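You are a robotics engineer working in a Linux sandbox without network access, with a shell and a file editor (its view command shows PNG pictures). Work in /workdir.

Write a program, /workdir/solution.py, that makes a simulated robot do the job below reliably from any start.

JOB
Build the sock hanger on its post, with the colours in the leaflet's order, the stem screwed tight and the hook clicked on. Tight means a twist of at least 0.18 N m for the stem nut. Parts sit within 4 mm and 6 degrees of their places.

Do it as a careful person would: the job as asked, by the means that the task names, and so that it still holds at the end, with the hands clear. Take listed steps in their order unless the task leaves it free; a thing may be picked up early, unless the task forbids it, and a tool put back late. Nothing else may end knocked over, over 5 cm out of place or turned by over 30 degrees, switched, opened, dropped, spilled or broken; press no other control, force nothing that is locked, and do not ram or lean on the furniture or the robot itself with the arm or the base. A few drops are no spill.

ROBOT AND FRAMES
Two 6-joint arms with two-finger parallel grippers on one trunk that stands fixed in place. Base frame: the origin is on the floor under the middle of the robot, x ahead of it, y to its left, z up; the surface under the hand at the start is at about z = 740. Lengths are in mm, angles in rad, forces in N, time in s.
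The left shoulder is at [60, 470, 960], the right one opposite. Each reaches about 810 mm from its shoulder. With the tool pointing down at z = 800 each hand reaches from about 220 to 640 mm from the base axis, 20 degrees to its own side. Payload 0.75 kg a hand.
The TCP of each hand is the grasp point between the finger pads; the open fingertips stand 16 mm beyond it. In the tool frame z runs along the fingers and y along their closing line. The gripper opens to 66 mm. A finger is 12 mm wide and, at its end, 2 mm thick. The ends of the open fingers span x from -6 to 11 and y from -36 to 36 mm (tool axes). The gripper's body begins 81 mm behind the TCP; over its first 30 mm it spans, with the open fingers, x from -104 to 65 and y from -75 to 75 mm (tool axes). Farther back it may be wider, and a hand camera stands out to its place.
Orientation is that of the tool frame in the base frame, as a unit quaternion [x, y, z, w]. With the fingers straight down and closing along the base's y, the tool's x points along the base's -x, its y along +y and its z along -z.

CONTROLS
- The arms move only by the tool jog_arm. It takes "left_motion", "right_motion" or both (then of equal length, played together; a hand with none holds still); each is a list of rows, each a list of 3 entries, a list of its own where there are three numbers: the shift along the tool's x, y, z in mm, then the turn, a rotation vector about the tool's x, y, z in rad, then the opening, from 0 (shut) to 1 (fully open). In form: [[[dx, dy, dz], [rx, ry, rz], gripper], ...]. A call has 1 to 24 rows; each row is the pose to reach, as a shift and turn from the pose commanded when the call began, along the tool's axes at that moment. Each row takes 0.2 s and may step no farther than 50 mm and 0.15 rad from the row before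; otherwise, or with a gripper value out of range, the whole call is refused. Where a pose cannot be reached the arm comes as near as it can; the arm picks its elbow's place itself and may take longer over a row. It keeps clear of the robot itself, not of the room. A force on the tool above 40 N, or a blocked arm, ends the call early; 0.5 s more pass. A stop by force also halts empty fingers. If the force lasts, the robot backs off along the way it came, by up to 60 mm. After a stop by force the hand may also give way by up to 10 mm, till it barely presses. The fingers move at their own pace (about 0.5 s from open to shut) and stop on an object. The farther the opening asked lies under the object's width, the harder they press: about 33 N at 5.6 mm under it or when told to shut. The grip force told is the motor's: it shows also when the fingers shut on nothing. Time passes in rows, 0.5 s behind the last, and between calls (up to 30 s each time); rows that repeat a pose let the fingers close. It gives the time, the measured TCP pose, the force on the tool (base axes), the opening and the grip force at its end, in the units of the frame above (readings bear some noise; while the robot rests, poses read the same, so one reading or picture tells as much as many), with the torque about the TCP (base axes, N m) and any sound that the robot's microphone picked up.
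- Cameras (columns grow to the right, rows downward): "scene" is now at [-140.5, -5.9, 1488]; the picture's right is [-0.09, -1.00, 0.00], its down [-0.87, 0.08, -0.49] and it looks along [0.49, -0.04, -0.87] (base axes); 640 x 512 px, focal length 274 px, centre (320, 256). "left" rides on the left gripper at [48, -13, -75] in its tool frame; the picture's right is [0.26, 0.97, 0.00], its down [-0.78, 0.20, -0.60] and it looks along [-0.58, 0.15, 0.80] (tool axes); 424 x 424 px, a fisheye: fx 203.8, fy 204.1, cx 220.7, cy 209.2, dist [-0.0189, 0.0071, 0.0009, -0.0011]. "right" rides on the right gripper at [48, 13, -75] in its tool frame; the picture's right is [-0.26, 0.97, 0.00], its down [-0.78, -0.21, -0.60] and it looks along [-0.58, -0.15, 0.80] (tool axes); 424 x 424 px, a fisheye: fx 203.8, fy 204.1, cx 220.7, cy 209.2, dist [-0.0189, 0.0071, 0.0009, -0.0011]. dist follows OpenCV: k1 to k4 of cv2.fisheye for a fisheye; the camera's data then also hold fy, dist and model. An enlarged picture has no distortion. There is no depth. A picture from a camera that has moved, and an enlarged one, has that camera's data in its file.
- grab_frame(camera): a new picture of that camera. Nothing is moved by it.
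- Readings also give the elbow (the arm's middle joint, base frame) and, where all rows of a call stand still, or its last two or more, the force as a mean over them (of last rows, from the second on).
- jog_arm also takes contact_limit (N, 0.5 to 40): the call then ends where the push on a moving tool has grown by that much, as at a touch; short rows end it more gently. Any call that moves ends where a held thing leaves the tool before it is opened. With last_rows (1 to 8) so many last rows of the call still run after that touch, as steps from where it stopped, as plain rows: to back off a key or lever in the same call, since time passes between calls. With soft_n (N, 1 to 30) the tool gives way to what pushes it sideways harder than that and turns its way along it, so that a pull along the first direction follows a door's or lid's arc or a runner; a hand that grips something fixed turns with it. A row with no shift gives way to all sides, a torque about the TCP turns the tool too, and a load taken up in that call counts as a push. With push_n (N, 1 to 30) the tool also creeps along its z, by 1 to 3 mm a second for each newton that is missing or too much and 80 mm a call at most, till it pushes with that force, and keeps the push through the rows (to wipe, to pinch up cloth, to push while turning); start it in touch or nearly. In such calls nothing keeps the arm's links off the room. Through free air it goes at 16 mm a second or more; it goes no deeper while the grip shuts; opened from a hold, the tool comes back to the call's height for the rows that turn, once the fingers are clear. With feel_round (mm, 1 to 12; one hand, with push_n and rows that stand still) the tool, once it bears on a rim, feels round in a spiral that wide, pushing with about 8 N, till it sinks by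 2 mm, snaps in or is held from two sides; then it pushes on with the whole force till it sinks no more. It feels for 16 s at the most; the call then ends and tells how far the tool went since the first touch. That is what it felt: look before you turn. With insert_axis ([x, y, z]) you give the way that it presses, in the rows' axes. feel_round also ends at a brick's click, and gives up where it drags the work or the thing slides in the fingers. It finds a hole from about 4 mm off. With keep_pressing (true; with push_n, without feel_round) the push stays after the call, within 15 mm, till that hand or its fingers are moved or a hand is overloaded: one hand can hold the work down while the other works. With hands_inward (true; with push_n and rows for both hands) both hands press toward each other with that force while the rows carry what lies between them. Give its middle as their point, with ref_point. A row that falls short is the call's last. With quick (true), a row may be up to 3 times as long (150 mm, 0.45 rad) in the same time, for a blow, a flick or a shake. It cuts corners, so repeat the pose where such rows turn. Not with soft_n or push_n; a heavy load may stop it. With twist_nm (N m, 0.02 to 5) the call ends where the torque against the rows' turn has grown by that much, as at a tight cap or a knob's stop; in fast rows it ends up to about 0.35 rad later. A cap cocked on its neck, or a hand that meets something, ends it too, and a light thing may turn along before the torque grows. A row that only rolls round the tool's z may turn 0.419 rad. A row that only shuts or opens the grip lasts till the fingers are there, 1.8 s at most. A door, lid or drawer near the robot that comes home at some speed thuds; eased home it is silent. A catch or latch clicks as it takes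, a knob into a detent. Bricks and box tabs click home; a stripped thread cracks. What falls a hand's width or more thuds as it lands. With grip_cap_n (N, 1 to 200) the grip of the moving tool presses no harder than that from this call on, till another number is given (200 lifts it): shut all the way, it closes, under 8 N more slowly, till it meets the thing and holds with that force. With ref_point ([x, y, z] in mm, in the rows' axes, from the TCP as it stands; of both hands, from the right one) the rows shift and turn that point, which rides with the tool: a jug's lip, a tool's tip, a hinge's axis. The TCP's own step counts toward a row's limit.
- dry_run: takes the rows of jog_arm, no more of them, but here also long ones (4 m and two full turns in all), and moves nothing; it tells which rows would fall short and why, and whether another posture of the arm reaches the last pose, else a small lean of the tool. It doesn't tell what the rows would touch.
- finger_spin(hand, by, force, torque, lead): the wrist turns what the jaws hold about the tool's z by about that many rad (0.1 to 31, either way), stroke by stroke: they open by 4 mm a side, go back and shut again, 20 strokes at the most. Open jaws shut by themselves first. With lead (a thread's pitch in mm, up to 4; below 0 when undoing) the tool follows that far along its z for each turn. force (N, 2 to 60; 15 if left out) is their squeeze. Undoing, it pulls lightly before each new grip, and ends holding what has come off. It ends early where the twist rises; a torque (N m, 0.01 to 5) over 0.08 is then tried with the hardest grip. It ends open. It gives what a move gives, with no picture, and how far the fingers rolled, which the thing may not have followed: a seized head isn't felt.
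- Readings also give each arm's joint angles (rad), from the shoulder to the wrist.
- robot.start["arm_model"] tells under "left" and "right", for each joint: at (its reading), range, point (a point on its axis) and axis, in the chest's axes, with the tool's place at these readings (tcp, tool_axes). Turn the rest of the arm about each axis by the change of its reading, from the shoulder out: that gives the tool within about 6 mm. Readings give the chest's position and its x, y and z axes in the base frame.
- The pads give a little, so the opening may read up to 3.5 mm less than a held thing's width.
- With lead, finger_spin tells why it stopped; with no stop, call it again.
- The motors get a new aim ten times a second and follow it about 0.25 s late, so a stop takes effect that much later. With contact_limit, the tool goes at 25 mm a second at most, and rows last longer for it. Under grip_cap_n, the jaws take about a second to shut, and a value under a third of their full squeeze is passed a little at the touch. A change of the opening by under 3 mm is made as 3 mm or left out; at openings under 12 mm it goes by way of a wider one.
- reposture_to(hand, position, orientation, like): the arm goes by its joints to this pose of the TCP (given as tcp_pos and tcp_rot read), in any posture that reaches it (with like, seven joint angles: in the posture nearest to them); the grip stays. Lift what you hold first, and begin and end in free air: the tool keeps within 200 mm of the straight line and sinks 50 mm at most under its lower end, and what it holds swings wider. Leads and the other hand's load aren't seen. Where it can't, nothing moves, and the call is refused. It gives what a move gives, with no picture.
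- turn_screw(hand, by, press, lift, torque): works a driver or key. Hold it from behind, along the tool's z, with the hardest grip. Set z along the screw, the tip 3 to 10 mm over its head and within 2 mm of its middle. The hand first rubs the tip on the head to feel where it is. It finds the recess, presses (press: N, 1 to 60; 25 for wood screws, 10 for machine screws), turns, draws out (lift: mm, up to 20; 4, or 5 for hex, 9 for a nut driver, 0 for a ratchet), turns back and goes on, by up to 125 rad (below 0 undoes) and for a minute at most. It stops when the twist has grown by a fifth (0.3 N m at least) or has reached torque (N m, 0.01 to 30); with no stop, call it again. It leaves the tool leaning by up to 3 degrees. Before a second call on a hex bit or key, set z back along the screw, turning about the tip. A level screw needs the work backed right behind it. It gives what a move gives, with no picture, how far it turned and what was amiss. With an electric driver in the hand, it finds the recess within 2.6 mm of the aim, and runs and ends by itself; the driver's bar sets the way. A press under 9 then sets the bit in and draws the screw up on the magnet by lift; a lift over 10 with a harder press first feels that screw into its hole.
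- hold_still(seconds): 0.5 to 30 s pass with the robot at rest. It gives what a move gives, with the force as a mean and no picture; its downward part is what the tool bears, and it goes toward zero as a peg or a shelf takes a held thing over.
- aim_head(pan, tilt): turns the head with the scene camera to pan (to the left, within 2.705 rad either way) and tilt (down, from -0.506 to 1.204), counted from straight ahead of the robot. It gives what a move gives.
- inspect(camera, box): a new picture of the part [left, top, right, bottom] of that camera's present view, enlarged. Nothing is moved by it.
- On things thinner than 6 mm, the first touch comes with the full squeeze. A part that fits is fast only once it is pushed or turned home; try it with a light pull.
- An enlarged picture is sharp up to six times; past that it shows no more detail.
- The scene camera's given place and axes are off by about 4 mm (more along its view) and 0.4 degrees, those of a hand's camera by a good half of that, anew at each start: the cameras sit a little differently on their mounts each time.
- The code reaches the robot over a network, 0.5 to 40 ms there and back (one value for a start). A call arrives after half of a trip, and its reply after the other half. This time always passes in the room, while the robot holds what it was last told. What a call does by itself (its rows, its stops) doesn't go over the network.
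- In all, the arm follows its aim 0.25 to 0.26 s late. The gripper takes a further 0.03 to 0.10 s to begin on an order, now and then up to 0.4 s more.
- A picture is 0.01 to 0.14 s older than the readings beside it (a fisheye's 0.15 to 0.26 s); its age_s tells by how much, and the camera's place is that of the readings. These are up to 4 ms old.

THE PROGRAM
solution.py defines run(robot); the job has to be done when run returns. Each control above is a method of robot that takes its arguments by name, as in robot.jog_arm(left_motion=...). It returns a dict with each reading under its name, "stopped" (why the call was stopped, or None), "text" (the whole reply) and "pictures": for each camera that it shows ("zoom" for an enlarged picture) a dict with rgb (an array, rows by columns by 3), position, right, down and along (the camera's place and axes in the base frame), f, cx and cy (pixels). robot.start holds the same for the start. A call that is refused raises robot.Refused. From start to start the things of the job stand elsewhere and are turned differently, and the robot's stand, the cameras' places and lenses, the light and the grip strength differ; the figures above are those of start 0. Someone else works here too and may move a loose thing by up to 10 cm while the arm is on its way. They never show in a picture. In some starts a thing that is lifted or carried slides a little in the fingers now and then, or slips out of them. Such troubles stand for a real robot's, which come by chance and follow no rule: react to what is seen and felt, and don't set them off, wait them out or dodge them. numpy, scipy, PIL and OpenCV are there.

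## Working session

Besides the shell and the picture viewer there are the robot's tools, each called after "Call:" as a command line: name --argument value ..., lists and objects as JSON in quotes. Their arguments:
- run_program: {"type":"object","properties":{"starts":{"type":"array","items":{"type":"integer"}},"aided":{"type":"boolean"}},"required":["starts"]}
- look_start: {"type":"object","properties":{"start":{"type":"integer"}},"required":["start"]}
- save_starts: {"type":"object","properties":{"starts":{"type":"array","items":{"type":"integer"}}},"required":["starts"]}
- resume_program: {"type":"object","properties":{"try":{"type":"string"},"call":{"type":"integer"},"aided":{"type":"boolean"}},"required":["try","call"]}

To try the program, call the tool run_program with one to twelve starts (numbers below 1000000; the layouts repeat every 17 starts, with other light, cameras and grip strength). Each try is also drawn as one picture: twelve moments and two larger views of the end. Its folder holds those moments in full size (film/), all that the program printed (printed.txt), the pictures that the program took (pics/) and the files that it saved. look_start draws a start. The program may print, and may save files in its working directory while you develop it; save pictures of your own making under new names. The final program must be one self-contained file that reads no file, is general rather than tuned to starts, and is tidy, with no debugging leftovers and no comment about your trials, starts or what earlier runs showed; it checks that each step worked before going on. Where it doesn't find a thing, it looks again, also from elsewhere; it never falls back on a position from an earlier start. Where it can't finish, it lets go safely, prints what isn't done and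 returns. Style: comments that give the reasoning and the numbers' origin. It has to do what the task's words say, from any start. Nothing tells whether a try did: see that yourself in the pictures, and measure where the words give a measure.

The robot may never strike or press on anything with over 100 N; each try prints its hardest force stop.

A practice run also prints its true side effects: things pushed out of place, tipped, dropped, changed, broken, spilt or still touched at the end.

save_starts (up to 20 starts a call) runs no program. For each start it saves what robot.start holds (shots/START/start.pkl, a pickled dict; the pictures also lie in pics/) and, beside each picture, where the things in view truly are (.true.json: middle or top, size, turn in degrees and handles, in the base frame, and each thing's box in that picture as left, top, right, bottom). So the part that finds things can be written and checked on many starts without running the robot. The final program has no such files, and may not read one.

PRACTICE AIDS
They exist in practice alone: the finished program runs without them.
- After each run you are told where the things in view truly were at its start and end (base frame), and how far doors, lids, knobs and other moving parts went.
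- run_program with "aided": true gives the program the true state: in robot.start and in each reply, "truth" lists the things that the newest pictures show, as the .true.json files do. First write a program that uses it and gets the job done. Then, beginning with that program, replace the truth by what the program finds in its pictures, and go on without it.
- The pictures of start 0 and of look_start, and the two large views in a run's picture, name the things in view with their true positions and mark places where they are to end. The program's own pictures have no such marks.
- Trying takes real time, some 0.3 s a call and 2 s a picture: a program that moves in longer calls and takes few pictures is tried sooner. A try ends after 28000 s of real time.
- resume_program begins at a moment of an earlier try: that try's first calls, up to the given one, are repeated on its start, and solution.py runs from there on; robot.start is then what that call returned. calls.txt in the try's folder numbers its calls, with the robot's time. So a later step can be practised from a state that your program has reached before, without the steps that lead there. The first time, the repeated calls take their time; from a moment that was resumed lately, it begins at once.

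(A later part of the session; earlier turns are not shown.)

Call:
run_program --starts '[320,322,312,316]'

```text
start 320: the program ran to its end; ended at 1413 s after 904 calls; force stops 0; side effects: none; picture: runs/028_start320/film.png
truly, at the start (base frame, mm): blue peg arm middle [472.0, 195.0, 785.0], turned -6.0 degrees; green peg arm middle [470.0, -251.0, 785.0], turned -1.0 degrees; yellow peg arm middle [481.0, 283.0, 785.0], turned -6.0 degrees; pink peg arm middle [469.0, -339.0, 785.0], turned -1.0 degrees; blue peg arm middle [471.0, -207.0, 785.0], turned -1.0 degrees; green peg arm middle [476.0, 239.0, 785.0], turned -6.0 degrees; yellow peg arm middle [469.0, -295.0, 785.0], turned -1.0 degrees; pink peg arm middle [467.0, 152.0, 785.0], turned -6.0 degrees; locking disc middle [368.0, -6.0, 749.0], turned 137.0 degrees; stem nut middle [324.0, -228.0, 754.0], turned 34.0 degrees; swivel hook middle [575.0, -275.0, 751.0], turned -128.0 degrees; eight-sided hub middle [480.0, -50.0, 831.0], turned -90.0 degrees; arm rack middle [449.0, 220.0, 774.0], turned -96.0 degrees; arm rack middle [444.0, -273.0, 774.0], turned -91.0 degrees
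truly, at the end (base frame, mm): blue peg arm middle [483.0, 46.0, 799.0], turned 88.0 degrees; green peg arm middle [546.0, -120.0, 799.0], turned -47.0 degrees; yellow peg arm middle [384.0, -48.0, 799.0], turned 179.0 degrees; pink peg arm middle [410.0, -117.0, 799.0], turned -137.0 degrees; blue peg arm middle [478.0, -146.0, 799.0], turned -91.0 degrees; green peg arm middle [414.0, 20.0, 799.0], turned 133.0 degrees; yellow peg arm middle [576.0, -53.0, 799.0], turned -2.0 degrees; pink peg arm middle [550.0, 16.0, 799.0], turned 43.0 degrees; locking disc middle [480.0, -50.0, 846.0], turned -121.0 degrees; stem nut middle [480.0, -50.0, 888.0], turned -133.0 degrees; swivel hook middle [480.0, -50.0, 952.0], turned -161.0 degrees; arm rack middle [442.0, -276.0, 774.0], turned -90.0 degrees; arm rack middle [450.0, 216.0, 774.0], turned -96.0 degrees
The stem nut is down, and tightened with 0.46 N m.
The sock hanger is built.

start 322: the program ran to its end; ended at 1515 s after 1185 calls; force stops 0; side effects: none; picture: runs/028_start322/film.png
truly, at the start (base frame, mm): blue peg arm middle [471.0, 233.0, 785.0], turned -15.0 degrees; green peg arm middle [403.0, -395.0, 785.0], turned -36.0 degrees; yellow peg arm middle [493.0, 318.0, 785.0], turned -15.0 degrees; pink peg arm middle [351.0, -466.0, 785.0], turned -36.0 degrees; blue peg arm middle [429.0, -360.0, 785.0], turned -36.0 degrees; green peg arm middle [482.0, 275.0, 785.0], turned -15.0 degrees; yellow peg arm middle [377.0, -431.0, 785.0], turned -36.0 degrees; pink peg arm middle [459.0, 190.0, 785.0], turned -15.0 degrees; locking disc middle [683.0, 247.0, 749.0], turned 77.0 degrees; stem nut middle [446.0, -135.0, 754.0], turned -37.0 degrees; swivel hook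 middle [579.0, -188.0, 747.0], turned 2.0 degrees; eight-sided hub middle [480.0, -50.0, 831.0], turned -90.0 degrees; arm rack middle [451.0, 260.0, 774.0], turned -105.0 degrees; arm rack middle [370.0, -398.0, 774.0], turned -126.0 degrees; peg board middle [565.0, -360.0, 751.0], turned -90.0 degrees
truly, at the end (base frame, mm): blue peg arm middle [482.0, 46.0, 799.0], turned 89.0 degrees; green peg arm middle [547.0, -120.0, 799.0], turned -46.0 degrees; yellow peg arm middle [384.0, -48.0, 799.0], turned 179.0 degrees; pink peg arm middle [411.0, -117.0, 799.0], turned -136.0 degrees; blue peg arm middle [479.0, -146.0, 799.0], turned -91.0 degrees; green peg arm middle [413.0, 19.0, 799.0], turned 134.0 degrees; yellow peg arm middle [576.0, -52.0, 799.0], turned -1.0 degrees; pink peg arm middle [549.0, 17.0, 799.0], turned 44.0 degrees; locking disc middle [479.0, -50.0, 846.0], turned -5.0 degrees; stem nut middle [480.0, -50.0, 888.0], turned -172.0 degrees; swivel hook middle [480.0, -50.0, 952.0], turned 91.0 degrees; arm rack middle [369.0, -398.0, 774.0], turned -126.0 degrees; arm rack middle [452.0, 258.0, 774.0], turned -105.0 degrees; peg board middle [565.0, -360.0, 751.0], turned -90.0 degrees
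Trying again, since no free way for the right hand.
The stem nut is down, and tightened with 0.53 N m.
The sock hanger is built.

start 312: the program ran to its end; ended at 1089 s after 702 calls; force stops 1, the hardest at 40 N; side effects: sd rack l tipped; picture: runs/028_start312/film.png
truly, at the start (base frame, mm): blue peg arm middle [416.0, 215.0, 785.0], turned -6.0 degrees; green peg arm middle [415.0, -342.0, 785.0], turned -5.0 degrees; yellow peg arm middle [425.0, 302.0, 785.0], turned -6.0 degrees; pink peg arm middle [407.0, -430.0, 785.0], turned -5.0 degrees; blue peg arm middle [420.0, -298.0, 785.0], turned -5.0 degrees; green peg arm middle [421.0, 258.0, 785.0], turned -6.0 degrees; yellow peg arm middle [411.0, -386.0, 785.0], turned -5.0 degrees; pink peg arm middle [412.0, 171.0, 785.0], turned -6.0 degrees; locking disc middle [611.0, 243.0, 749.0], turned 113.0 degrees; stem nut middle [484.0, -156.0, 754.0], turned 3.0 degrees; swivel hook middle [609.0, -213.0, 747.0], turned 80.0 degrees; arm rack middle [393.0, 239.0, 774.0], turned -96.0 degrees; arm rack middle [388.0, -361.0, 774.0], turned -95.0 degrees; eight-sided hub middle [480.0, 0.0, 831.0], turned -90.0 degrees; peg board middle [645.0, -338.0, 751.0], turned -57.0 degrees
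truly, at the end (base frame, mm): blue peg arm middle [478.0, 96.0, 799.0], turned 91.0 degrees; green peg arm middle [550.0, -66.0, 799.0], turned -44.0 degrees; yellow peg arm middle [576.0, 2.0, 799.0], turned 1.0 degrees; pink peg arm middle [407.0, -430.0, 785.0], turned -5.0 degrees; blue peg arm middle [482.0, -96.0, 799.0], turned -89.0 degrees; green peg arm middle [411.0, 67.0, 799.0], turned 136.0 degrees; yellow peg arm middle [384.0, -2.0, 799.0], turned -179.0 degrees; pink peg arm middle [616.0, -135.0, 746.0], turned 67.0 degrees; locking disc middle [611.0, 243.0, 749.0], turned 113.0 degrees; stem nut middle [565.0, -534.0, 754.0], turned 113.0 degrees; swivel hook middle [341.0, -559.0, 747.0], turned -139.0 degrees; arm rack middle [387.0, -362.0, 774.0], turned -95.0 degrees; arm rack middle [510.0, -240.0, 798.0], turned -25.0 degrees; peg board middle [647.0, -343.0, 751.0], turned -54.0 degrees
Trying again, since the right arm was stopped: stopped in row 7 (right hand): the held thing left the tool; the commanded pose is now the measured one.
Trying again, since the cameras do not find the pink peg arm over its seat.
Trying again, since the cameras do not find the pink peg arm over its seat.
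Trying again, since there is no place to set the pink peg arm down.
Trying again, since the right arm was stopped: stopped in row 5 (right hand): the force on the tool passed its limit at 40 N (the readings are from after the stop); the commanded pose is now the measured one.
Trying again, since no hand can get at the pink peg arm.
Giving up, since no hand can get at the pink peg arm.
Not done: pink peg arm, pink peg arm, disc, stem nut, hook

start 316: the program ran to its end; ended at 1757 s after 1145 calls; force stops 0; side effects: none; picture: runs/028_start316/film.png
truly, at the start (base frame, mm): blue peg arm middle [425.0, 284.0, 785.0], turned 6.0 degrees; green peg arm middle [351.0, -315.0, 785.0], turned -2.0 degrees; yellow peg arm middle [416.0, 371.0, 785.0], turned 6.0 degrees; pink peg arm middle [348.0, -403.0, 785.0], turned -2.0 degrees; blue peg arm middle [353.0, -271.0, 785.0], turned -2.0 degrees; green peg arm middle [421.0, 327.0, 785.0], turned 6.0 degrees; yellow peg arm middle [349.0, -359.0, 785.0], turned -2.0 degrees; pink peg arm middle [429.0, 240.0, 785.0], turned 6.0 degrees; locking disc middle [539.0, 67.0, 749.0], turned 26.0 degrees; stem nut middle [534.0, -447.0, 754.0], turned 63.0 degrees; swivel hook middle [290.0, -162.0, 747.0], turned 129.0 degrees; eight-sided hub middle [430.0, 0.0, 831.0], turned -90.0 degrees; arm rack middle [325.0, -336.0, 774.0], turned -92.0 degrees; arm rack middle [397.0, 303.0, 774.0], turned -84.0 degrees; peg board middle [515.0, -310.0, 751.0], turned -90.0 degrees
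truly, at the end (base frame, mm): blue peg arm middle [432.0, 96.0, 799.0], turned 89.0 degrees; green peg arm middle [496.0, -70.0, 799.0], turned -46.0 degrees; yellow peg arm middle [334.0, 2.0, 799.0], turned 179.0 degrees; pink peg arm middle [360.0, -67.0, 799.0], turned -136.0 degrees; blue peg arm middle [427.0, -96.0, 799.0], turned -91.0 degrees; green peg arm middle [363.0, 69.0, 799.0], turned 134.0 degrees; yellow peg arm middle [526.0, -3.0, 799.0], turned -1.0 degrees; pink peg arm middle [500.0, 66.0, 799.0], turned 44.0 degrees; locking disc middle [430.0, -1.0, 846.0], turned -71.0 degrees; stem nut middle [430.0, 0.0, 888.0], turned 169.0 degrees; swivel hook middle [430.0, 0.0, 952.0], turned -180.0 degrees; arm rack middle [323.0, -337.0, 774.0], turned -92.0 degrees; arm rack middle [397.0, 302.0, 774.0], turned -84.0 degrees; peg board middle [515.0, -310.0, 751.0], turned -90.0 degrees
Trying again, since the yellow peg arm has slid in the fingers.
Trying again, since the pink peg arm has slid in the fingers.
Trying again, since the other hand cannot take the pink peg arm.
The stem nut is down, and tightened with 0.41 N m.
The sock hanger is built.
```

```bash
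cd /workdir; ls; ls runs | tail -12; wc -l src/*.py; cat runs/028_start312/say.txt | tail -120
```

```text
dev
pics
runs
shots
solution.py
src
start0
view_all.py
024_start219
024_start220
025_start214
026_start214
027_start302
027_start304
027_start306
027_start310
028_start312
028_start316
028_start320
028_start322
   106 src/a_geometry.py
   457 src/b_vision.py
   333 src/c_arm.py
   145 src/d_parts.py
   180 src/e_world.py
   184 src/f_survey.py
   234 src/g_grasps.py
   461 src/h_handling.py
   242 src/i_mounting.py
   122 src/j_job.py
  2464 total
 438 measure [0.77 0.75 0.74 0.74] [104 243 124 337] tool [-0.27 -0.15 -0.41] mm [ 0.36 -0.03 -0.37] deg part [-0.54  0.04  0.5 ] mm [-1.8  -0.43 -0.07] deg
 438   seated green peg arm True [0.42 0.34 0.76] mm [ 0.98  1.58 -0.06] deg
 438 plan green peg arm right [96,7/-30t] 3.8 
 447 sight green peg arm 2 0.77 [-2.14 -1.4  -3.18] mm [ 0.11 -0.43  0.39] deg
 453 close right width 10.8 [ 0.72  0.27 -0.51] mm [ 0.08  0.18 -0.07] deg
 455 pass left [10,9/+30t] 1.6
 469 sight green peg arm 2 0.74 [-0.13 -0.68  1.99] mm [ 0.37 -0.64  0.37] deg
 475 close left width 10.8 [-0.8  -1.   -1.25] mm [-0.09 -0.19 -0.1 ] deg
 479 way 1 [1.6  1.98 2.33 2.39]
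 482 watch 75 15
 489 measure [0.77 0.78 0.74 0.77] [109 117 240 228] tool [ 0.37 -1.4   0.15] mm [ 0.2  -0.01 -0.47] deg part [-1.41  1.11  0.21] mm [2.19 1.48 1.07] deg
 496 measure [0.73 0.78 0.69 0.75] [ 72 118 220 190] tool [-0.24  0.32 -0.04] mm [ 0.17 -0.25  0.15] deg part [-1.74  1.88  0.24] mm [3.25 3.09 1.52] deg
 496 watch 15 15
 514 measure2 [0.77 0.74 0.74 0.43] [118 127 192 142] tool [-0.89 -0.25 -3.25] mm [-0.28  0.45 -0.29] deg part [-0.31  0.35 -1.28] mm [ 0.08  0.41 -0.02] deg
 525   deep [ 0.1  -2.43 15.8 ] mm [-0.11 -0.64  0.18] deg
 526 measure [0.75 0.79 0.73 0.61] [ 66  98 260 156] tool [1.35 1.77 3.84] mm [-0.17 -0.48  0.51] deg part [ 0.06 -0.38  1.13] mm [-0.66 -0.21 -0.59] deg
 530 way 5 [1.61 1.96 2.34 2.4 ]
 541 watch 60 15
 550 measure [0.71 0.79 0.77 0.72] [ 41 161 239 264] tool [1.51 0.71 0.26] mm [ 0.39 -0.23 -0.2 ] deg part [-0.21  0.24  0.12] mm [0.25 0.57 0.02] deg
 556 measure [0.57 0.75 0.76 0.69] [ 16 180 251 190] tool [-0.13  0.12 -0.12] mm [-0.01 -0.07 -0.08] deg part [ 0.39 -0.06  0.1 ] mm [-0.23 -0.06  0.16] deg
 556 watch 0 15
 566 measure2 [0.74 0.66 0.69 0.66] [180 210 190 174] tool [ 0.34  0.23 -0.13] mm [-0.12  0.02 -0.44] deg part [ 0.03  0.01 -0.02] mm [-0.01  0.01 -0.16] deg
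 578   deep [-1.34  1.8  10.75] mm [-0.23 -0.11  0.07] deg
 579 measure [0.74 0.78 0.69 0.64] [ 45 110 257 161] tool [-0.51 -1.96  1.08] mm [-0.18  0.17  0.3 ] deg part [-1.1   0.07 -0.78] mm [-0.31 -0.18  0.27] deg
 586 measure [0.73 0.76 0.77 0.64] [ 52 101 237 171] tool [-0.08  0.37 -0.61] mm [-0.07  0.02  0.5 ] deg part [ 0.1 -0.1 -5.7] mm [ 1.39  0.2  -0.33] deg
 586   seated green peg arm True [ 0.26 -0.14  0.26] mm [ 0.84  1.12 -0.34] deg
 586 plan yellow peg arm left [3,9/+50t] 3.0 
 595 sight yellow peg arm 2 0.74 [-2.82 -5.35  5.41] mm [ 1.38 -0.28 -0.33] deg
 600 close left width 10.8 [ 0.35 -0.49  0.53] mm [ 0.03  0.07 -0.15] deg
 602 way 5 [1.97 2.17 2.51 2.77]
 614 watch 90 15
 620 measure [0.44 0.79 0.62 0.68] [ 14 125 170 219] tool [-0.09  1.26 -0.62] mm [ 0.21 -0.07 -0.36] deg part [ 1.18 -1.27 -1.67] mm [ 0.04  3.02 -0.31] deg
 626 measure [0.63 0.79 0.6  0.68] [ 17 130 178 222] tool [0.59 0.08 0.09] mm [0.21 0.16 0.13] deg part [-0.19  0.27 -0.27] mm [ 0.21 -0.39  0.22] deg
 626 watch 75 45
 631 measure2 [0.79 0.79 0.69 0.77] [130 148 221 180] tool [-0.09  0.72 -0.09] mm [0.31 0.04 0.3 ] deg part [-0.1   0.16  0.01] mm [0.14 0.06 0.09] deg
 637 measure [0.61 0.79 0.63 0.7 ] [ 14 129 181 134] tool [-0.15 -1.68 -0.63] mm [-0.43  0.23 -0.39] deg part [-0.04  0.23  0.32] mm [ 0.37 -0.46  0.21] deg
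 637 watch 30 15
 650 measure2 [0.78 0.75 0.7  0.64] [127 205 130 132] tool [-2.   -2.86  0.63] mm [-0.22 -0.1   0.16] deg part [-1.13 -0.24  0.02] mm [-0.17  0.43 -0.04] deg
 656 measure [0.61 0.79 0.61 0.64] [ 16 214 185 139] tool [ 1.92  2.25 -1.8 ] mm [ 1.9  -0.04 -0.17] deg part [ 1.68 -0.12  0.08] mm [-0.27  0.19 -0.12] deg
 656 watch 105 15
 674 measure2 [0.58 0.71 0.64 0.59] [239 135 138 150] tool [-0.56 -0.35  0.  ] mm [-0.21 -0.1  -0.24] deg part [-0.2  -0.07 -0.02] mm [-0.09 -0.07 -0.07] deg
 685   deep [-0.87  0.84 10.51] mm [-0.37  0.11  0.11] deg
 686 measure [0.   0.7  0.6  0.65] [  0  96 179 128] tool [0.82 0.3  2.15] mm [-1.17  0.04 -0.35] deg part [-2.37 -0.7  -0.45] mm [-0.62 -0.28  1.48] deg
 694 measure [0.   0.71 0.63 0.69] [  0  94 171 168] tool [ 0.03  0.55 -0.3 ] mm [-0.54 -0.23  0.49] deg part [ 0.24  0.06 -3.47] mm [-0.06  1.69 -0.03] deg
 694   seated yellow peg arm True [0.34 0.03 0.5 ] mm [-0.05  1.69 -0.04] deg
 694 plan yellow peg arm right [3,9/-20t] 1.8 
 702 sight yellow peg arm 2 0.79 [ 2.73 -0.51  0.18] mm [-0.1   0.47 -0.07] deg
 707 close right width 10.8 [0.28 0.26 0.08] mm [-0.15  0.    0.1 ] deg
 709 way 4 [0.98 1.18 1.46 1.6  1.66 1.78]
 722 watch 270 15
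 727 measure [0.73 0.77 0.76 0.71] [ 39 120 181 175] tool [ 0.79 -0.1  -0.17] mm [ 0.05 -0.24  0.04] deg part [ 0.33 -0.17  0.53] mm [0.04 0.94 0.41] deg
 734 measure [0.73 0.77 0.75 0.69] [ 38 108 175 147] tool [-0.08 -0.15 -0.02] mm [-0.36 -0.07 -0.09] deg part [ 0.01  0.28 -0.38] mm [-0.1  -0.07  0.19] deg
 734 watch 345 15
 748 measure2 [0.74 0.79 0.65 0.58] [113 144 153  56] tool [-0.06  0.04  0.3 ] mm [-0.37  0.04 -0.34] deg part [ 0.15 -0.12  0.15] mm [-0.14 -0.27 -0.18] deg
 754 measure [0.73 0.8  0.76 0.51] [ 40 152 174  51] tool [-0.08  0.15 -0.63] mm [0.5  0.22 0.34] deg part [ 0.34 -0.1   0.66] mm [ 0.47  0.11 -0.04] deg
 754 watch 255 45
 772 measure2 [0.79 0.71 0.5  0.7 ] [155  99  56 141] tool [-0.34 -0.53 -1.61] mm [ 0.37  0.01 -0.01] deg part [-0.4   0.18 -0.67] mm [0.12 0.44 0.09] deg
 777 measure [0.72 0.68 0.77 0.72] [ 39 107 174 145] tool [0.71 0.56 1.95] mm [-0.57 -0.13  0.05] deg part [-0.05 -0.12  0.09] mm [-0.18 -0.28  0.2 ] deg
 777 watch 240 15
 786 measure2 [0.67 0.43 0.62 0.66] [102  90 143 137] tool [-0.1   5.97  3.88] mm [-2.22 -0.34  0.52] deg part [ 1.13 -0.28  1.36] mm [-0.62 -1.96 -0.16] deg
 786 slid 0.58 91 [-5.43 -0.07 -0.89] mm [ 0.23 -0.7   0.53] deg
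 786 measure2 [0.68 0.57 0.72 0.69] [ 95 100 143 135] tool [3.87 0.51 0.6 ] mm [-0.11  0.15  0.28] deg part [ 2.57 -0.12  0.3 ] mm [-0.07 -1.32 -0.15] deg
 800   deep [-1.57 -0.52  9.98] mm [-0.25  0.09 -0.13] deg
 801 measure [0.72 0.5  0.72 0.66] [ 41  67 149 133] tool [-4.86 -0.63 -0.72] mm [ 0.45 -0.8  -0.29] deg part [ 2.85 -0.07  0.88] mm [0.22 1.42 0.19] deg
 801 slid 0.59 58 [-7.79  5.1   0.13] mm [ 0.03  1.73 -1.49] deg
 801 measure [0.73 0.52 0.73 0.68] [ 42  70 149 131] tool [-4.72 -0.67 -0.92] mm [ 0.42 -0.62 -0.19] deg part [10.28 -0.3   4.02] mm [ 0.1   2.75 -0.02] deg
 812 measure [0.77 0.63 0.78 0.7 ] [ 71  75 182 127] tool [ 0.31 -0.19  0.7 ] mm [-0.01  0.9   0.5 ] deg part [-0.56  0.28  0.16] mm [ 0.36 -1.37 -0.07] deg
 812   seated yellow peg arm True [ 0.57 -0.28  0.44] mm [-0.36  1.38 -0.06] deg
 812 plan pink peg arm left [96,7/+0t] 4.4 
 835 sight pink peg arm 2 0.79 [ 4.47  1.76 -3.06] mm [0.79 0.16 0.88] deg
 840 close left width 10.8 [ 0.56 -0.66  0.55] mm [ 0.11 -0.02 -0.08] deg
 842 pass right [10,9/+40t] 2.3
 852 sight pink peg arm 2 0.61 [ 0.26 -0.04 -1.44] mm [-0.41 -2.5  -0.36] deg
 858 close right width 10.8 [-0.8  -0.24 -0.43] mm [-0.16 -0.1  -0.16] deg
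 861 way 9 [2.19 2.34 2.74 2.76]
 867 watch 300 15
 876 measure [0.17 0.53 0.3  0.  ] [ 54 138 117 133] tool [-0.18  1.03 -1.43] mm [-2.64  1.71 -0.19] deg part [-4.59 -4.83  3.27] mm [-3.92  4.15  1.68] deg
 876 slid 0.56 58 [-22.71   2.2   11.42] mm [ -0.21 -80.63  -0.32] deg
 876 measure [0.38 0.47 0.31 0.  ] [ 28  61 120 127] tool [-0.59  0.55  0.41] mm [-0.14  0.14 -0.14] deg part [-5.42 -5.66 -3.99] mm [ 0.31 -0.42 -0.07] deg
 876 watch 0 15
 889 measure [0.23 0.04 0.23 0.52] [ 67 260 108 144] tool [ 0.14  0.14 -0.15] mm [-0.16  0.05 -0.49] deg part [-5.15 -5.24  3.41] mm [-2.75  2.61  0.58] deg
 889 slid 0.12 137 [-15.84   0.36 -24.75] mm [-0.05 -3.2  -0.15] deg
 889 measure [0.41 0.12 0.24 0.53] [ 51 141 110 141] tool [ 0.04  0.31 -0.42] mm [-1.14  0.88 -0.11] deg part [-4.31 -1.23 -1.16] mm [-0.17  0.44 -0.33] deg
 901 watch 240 25
 908 measure [0.2  0.57 0.22 0.  ] [ 60 142 108 103] tool [-0.03  0.38 -0.25] mm [-1.55  1.16 -0.14] deg part [-7.45 -7.23  3.99] mm [-4.06  4.47  1.06] deg
 908 slid 0.59 145 [ 0.28  0.08 -0.23] mm [0.16 8.64 0.7 ] deg
 908 measure [0.18 0.56 0.22 0.  ] [ 56 130 108 103] tool [ 0.01  0.35 -0.17] mm [-1.46  1.08 -0.22] deg part [0.24 0.3  1.17] mm [ 0.71 -0.81 -0.47] deg
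 908 TROUBLE the cameras do not find the pink peg arm over its seat 
 925 way 9 [2.19 2.34 2.74 2.76]
 927 watch 300 15
 936 measure [0.22 0.51 0.18 0.  ] [ 61 140 103 133] tool [-0.4   0.26 -1.25] mm [-2.09  1.67  0.5 ] deg part [-3.97 -5.2   3.77] mm [-3.39  3.51  0.97] deg
 936 slid 0.60 150 [-0.66 -0.45 -4.99] mm [-0.18 11.15 -0.15] deg
 936 measure [0.26 0.54 0.18 0.  ] [ 65 161 102 128] tool [-0.03  0.21 -0.06] mm [-1.21  1.06 -0.1 ] deg part [0.69 0.55 2.  ] mm [ 0.53 -0.69 -0.29] deg
 936 watch 15 15
 948 measure [0.21 0.04 0.19 0.57] [ 62 249 102 147] tool [ 0.22 -0.26 -0.36] mm [-0.47  0.75 -1.31] deg part [-5.07 -5.5   4.2 ] mm [-2.84  2.88  0.71] deg
 948 slid 0.09 155 [-15.98  -0.09 -24.43] mm [0.02 8.61 0.02] deg
 948 measure [0.42 0.1  0.19 0.58] [ 49 156 103 144] tool [-0.13  0.09 -0.09] mm [-1.13  0.86 -0.36] deg part [ 0.51  2.83 -0.71] mm [ 1.96 -2.14 -1.13] deg
 948 watch 255 45
 965 measure [0.2  0.57 0.18 0.  ] [ 59 126 104 104] tool [-0.    0.36 -0.37] mm [-1.49  1.23  0.1 ] deg part [-9.53 -8.09  5.94] mm [-4.56  6.18  1.4 ] deg
 965 slid 0.56 137 [ 1.    0.99 -0.77] mm [-1.8  10.43  1.91] deg
 965 measure [0.22 0.57 0.19 0.  ] [ 63 132 103 105] tool [ 0.13  0.24 -0.17] mm [-1.42  1.16 -0.22] deg part [-1.03  0.31  2.46] mm [ 0.66  0.3  -0.43] deg
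 965 TROUBLE the cameras do not find the pink peg arm over its seat 
 980 TROUBLE there is no place to set the pink peg arm down 
 989 way 9 [2.19 2.34 2.74 2.76]
 991 HEARD None stopped in row 5 (right hand): the force on the tool passed its limit at 40 N (the readings are from after the stop); the commanded pose is now the measured one
 991 TROUBLE the right arm was stopped: stopped in row 5 (right hand): the force on the tool passed its limit at 40 N (the readings are from after the stop); the commanded pose is now the measured one 
1007 SHORT ["row 1 (row 1: the arm can't take that pose from this posture; short by 0.0 mm and 0.052 rad)"]
1014 plan pink peg arm right [3,9/+25t] 1.7 
1019 sight pink peg arm 2 0.01 [-6.17  3.07 -1.39] mm [ 1.9  -0.13 -6.9 ] deg
1022 plan pink peg arm right [98,7/-90o] 22.2 
1031 sight pink peg arm 2 0.24 [  3.03 -16.5  -17.54] mm [-10.82  -0.34  -3.69] deg
1035 plan pink peg arm right [38,7/+90o] 21.2 
1046 sight pink peg arm 2 0.44 [ 1.9  -1.2  -2.77] mm [ 2.05 -0.83  0.68] deg
1051 plan pink peg arm right [39,7/+90t] 22.7 
1061 sight pink peg arm 2 0.33 [ 1.43 -2.65 -2.91] mm [ 0.99 -3.82  0.22] deg
1066 plan pink peg arm right [39,7/+90t] 22.7 
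1075 sight pink peg arm 2 0.68 [ 0.72 -0.28 -1.15] mm [ 0.61 -2.66 -0.48] deg
1075 TROUBLE no hand can get at the pink peg arm 
1090 TROUBLE no hand can get at the pink peg arm 
1090 END ['pink peg arm', 'pink peg arm', 'disc', 'stem nut', 'hook']
```

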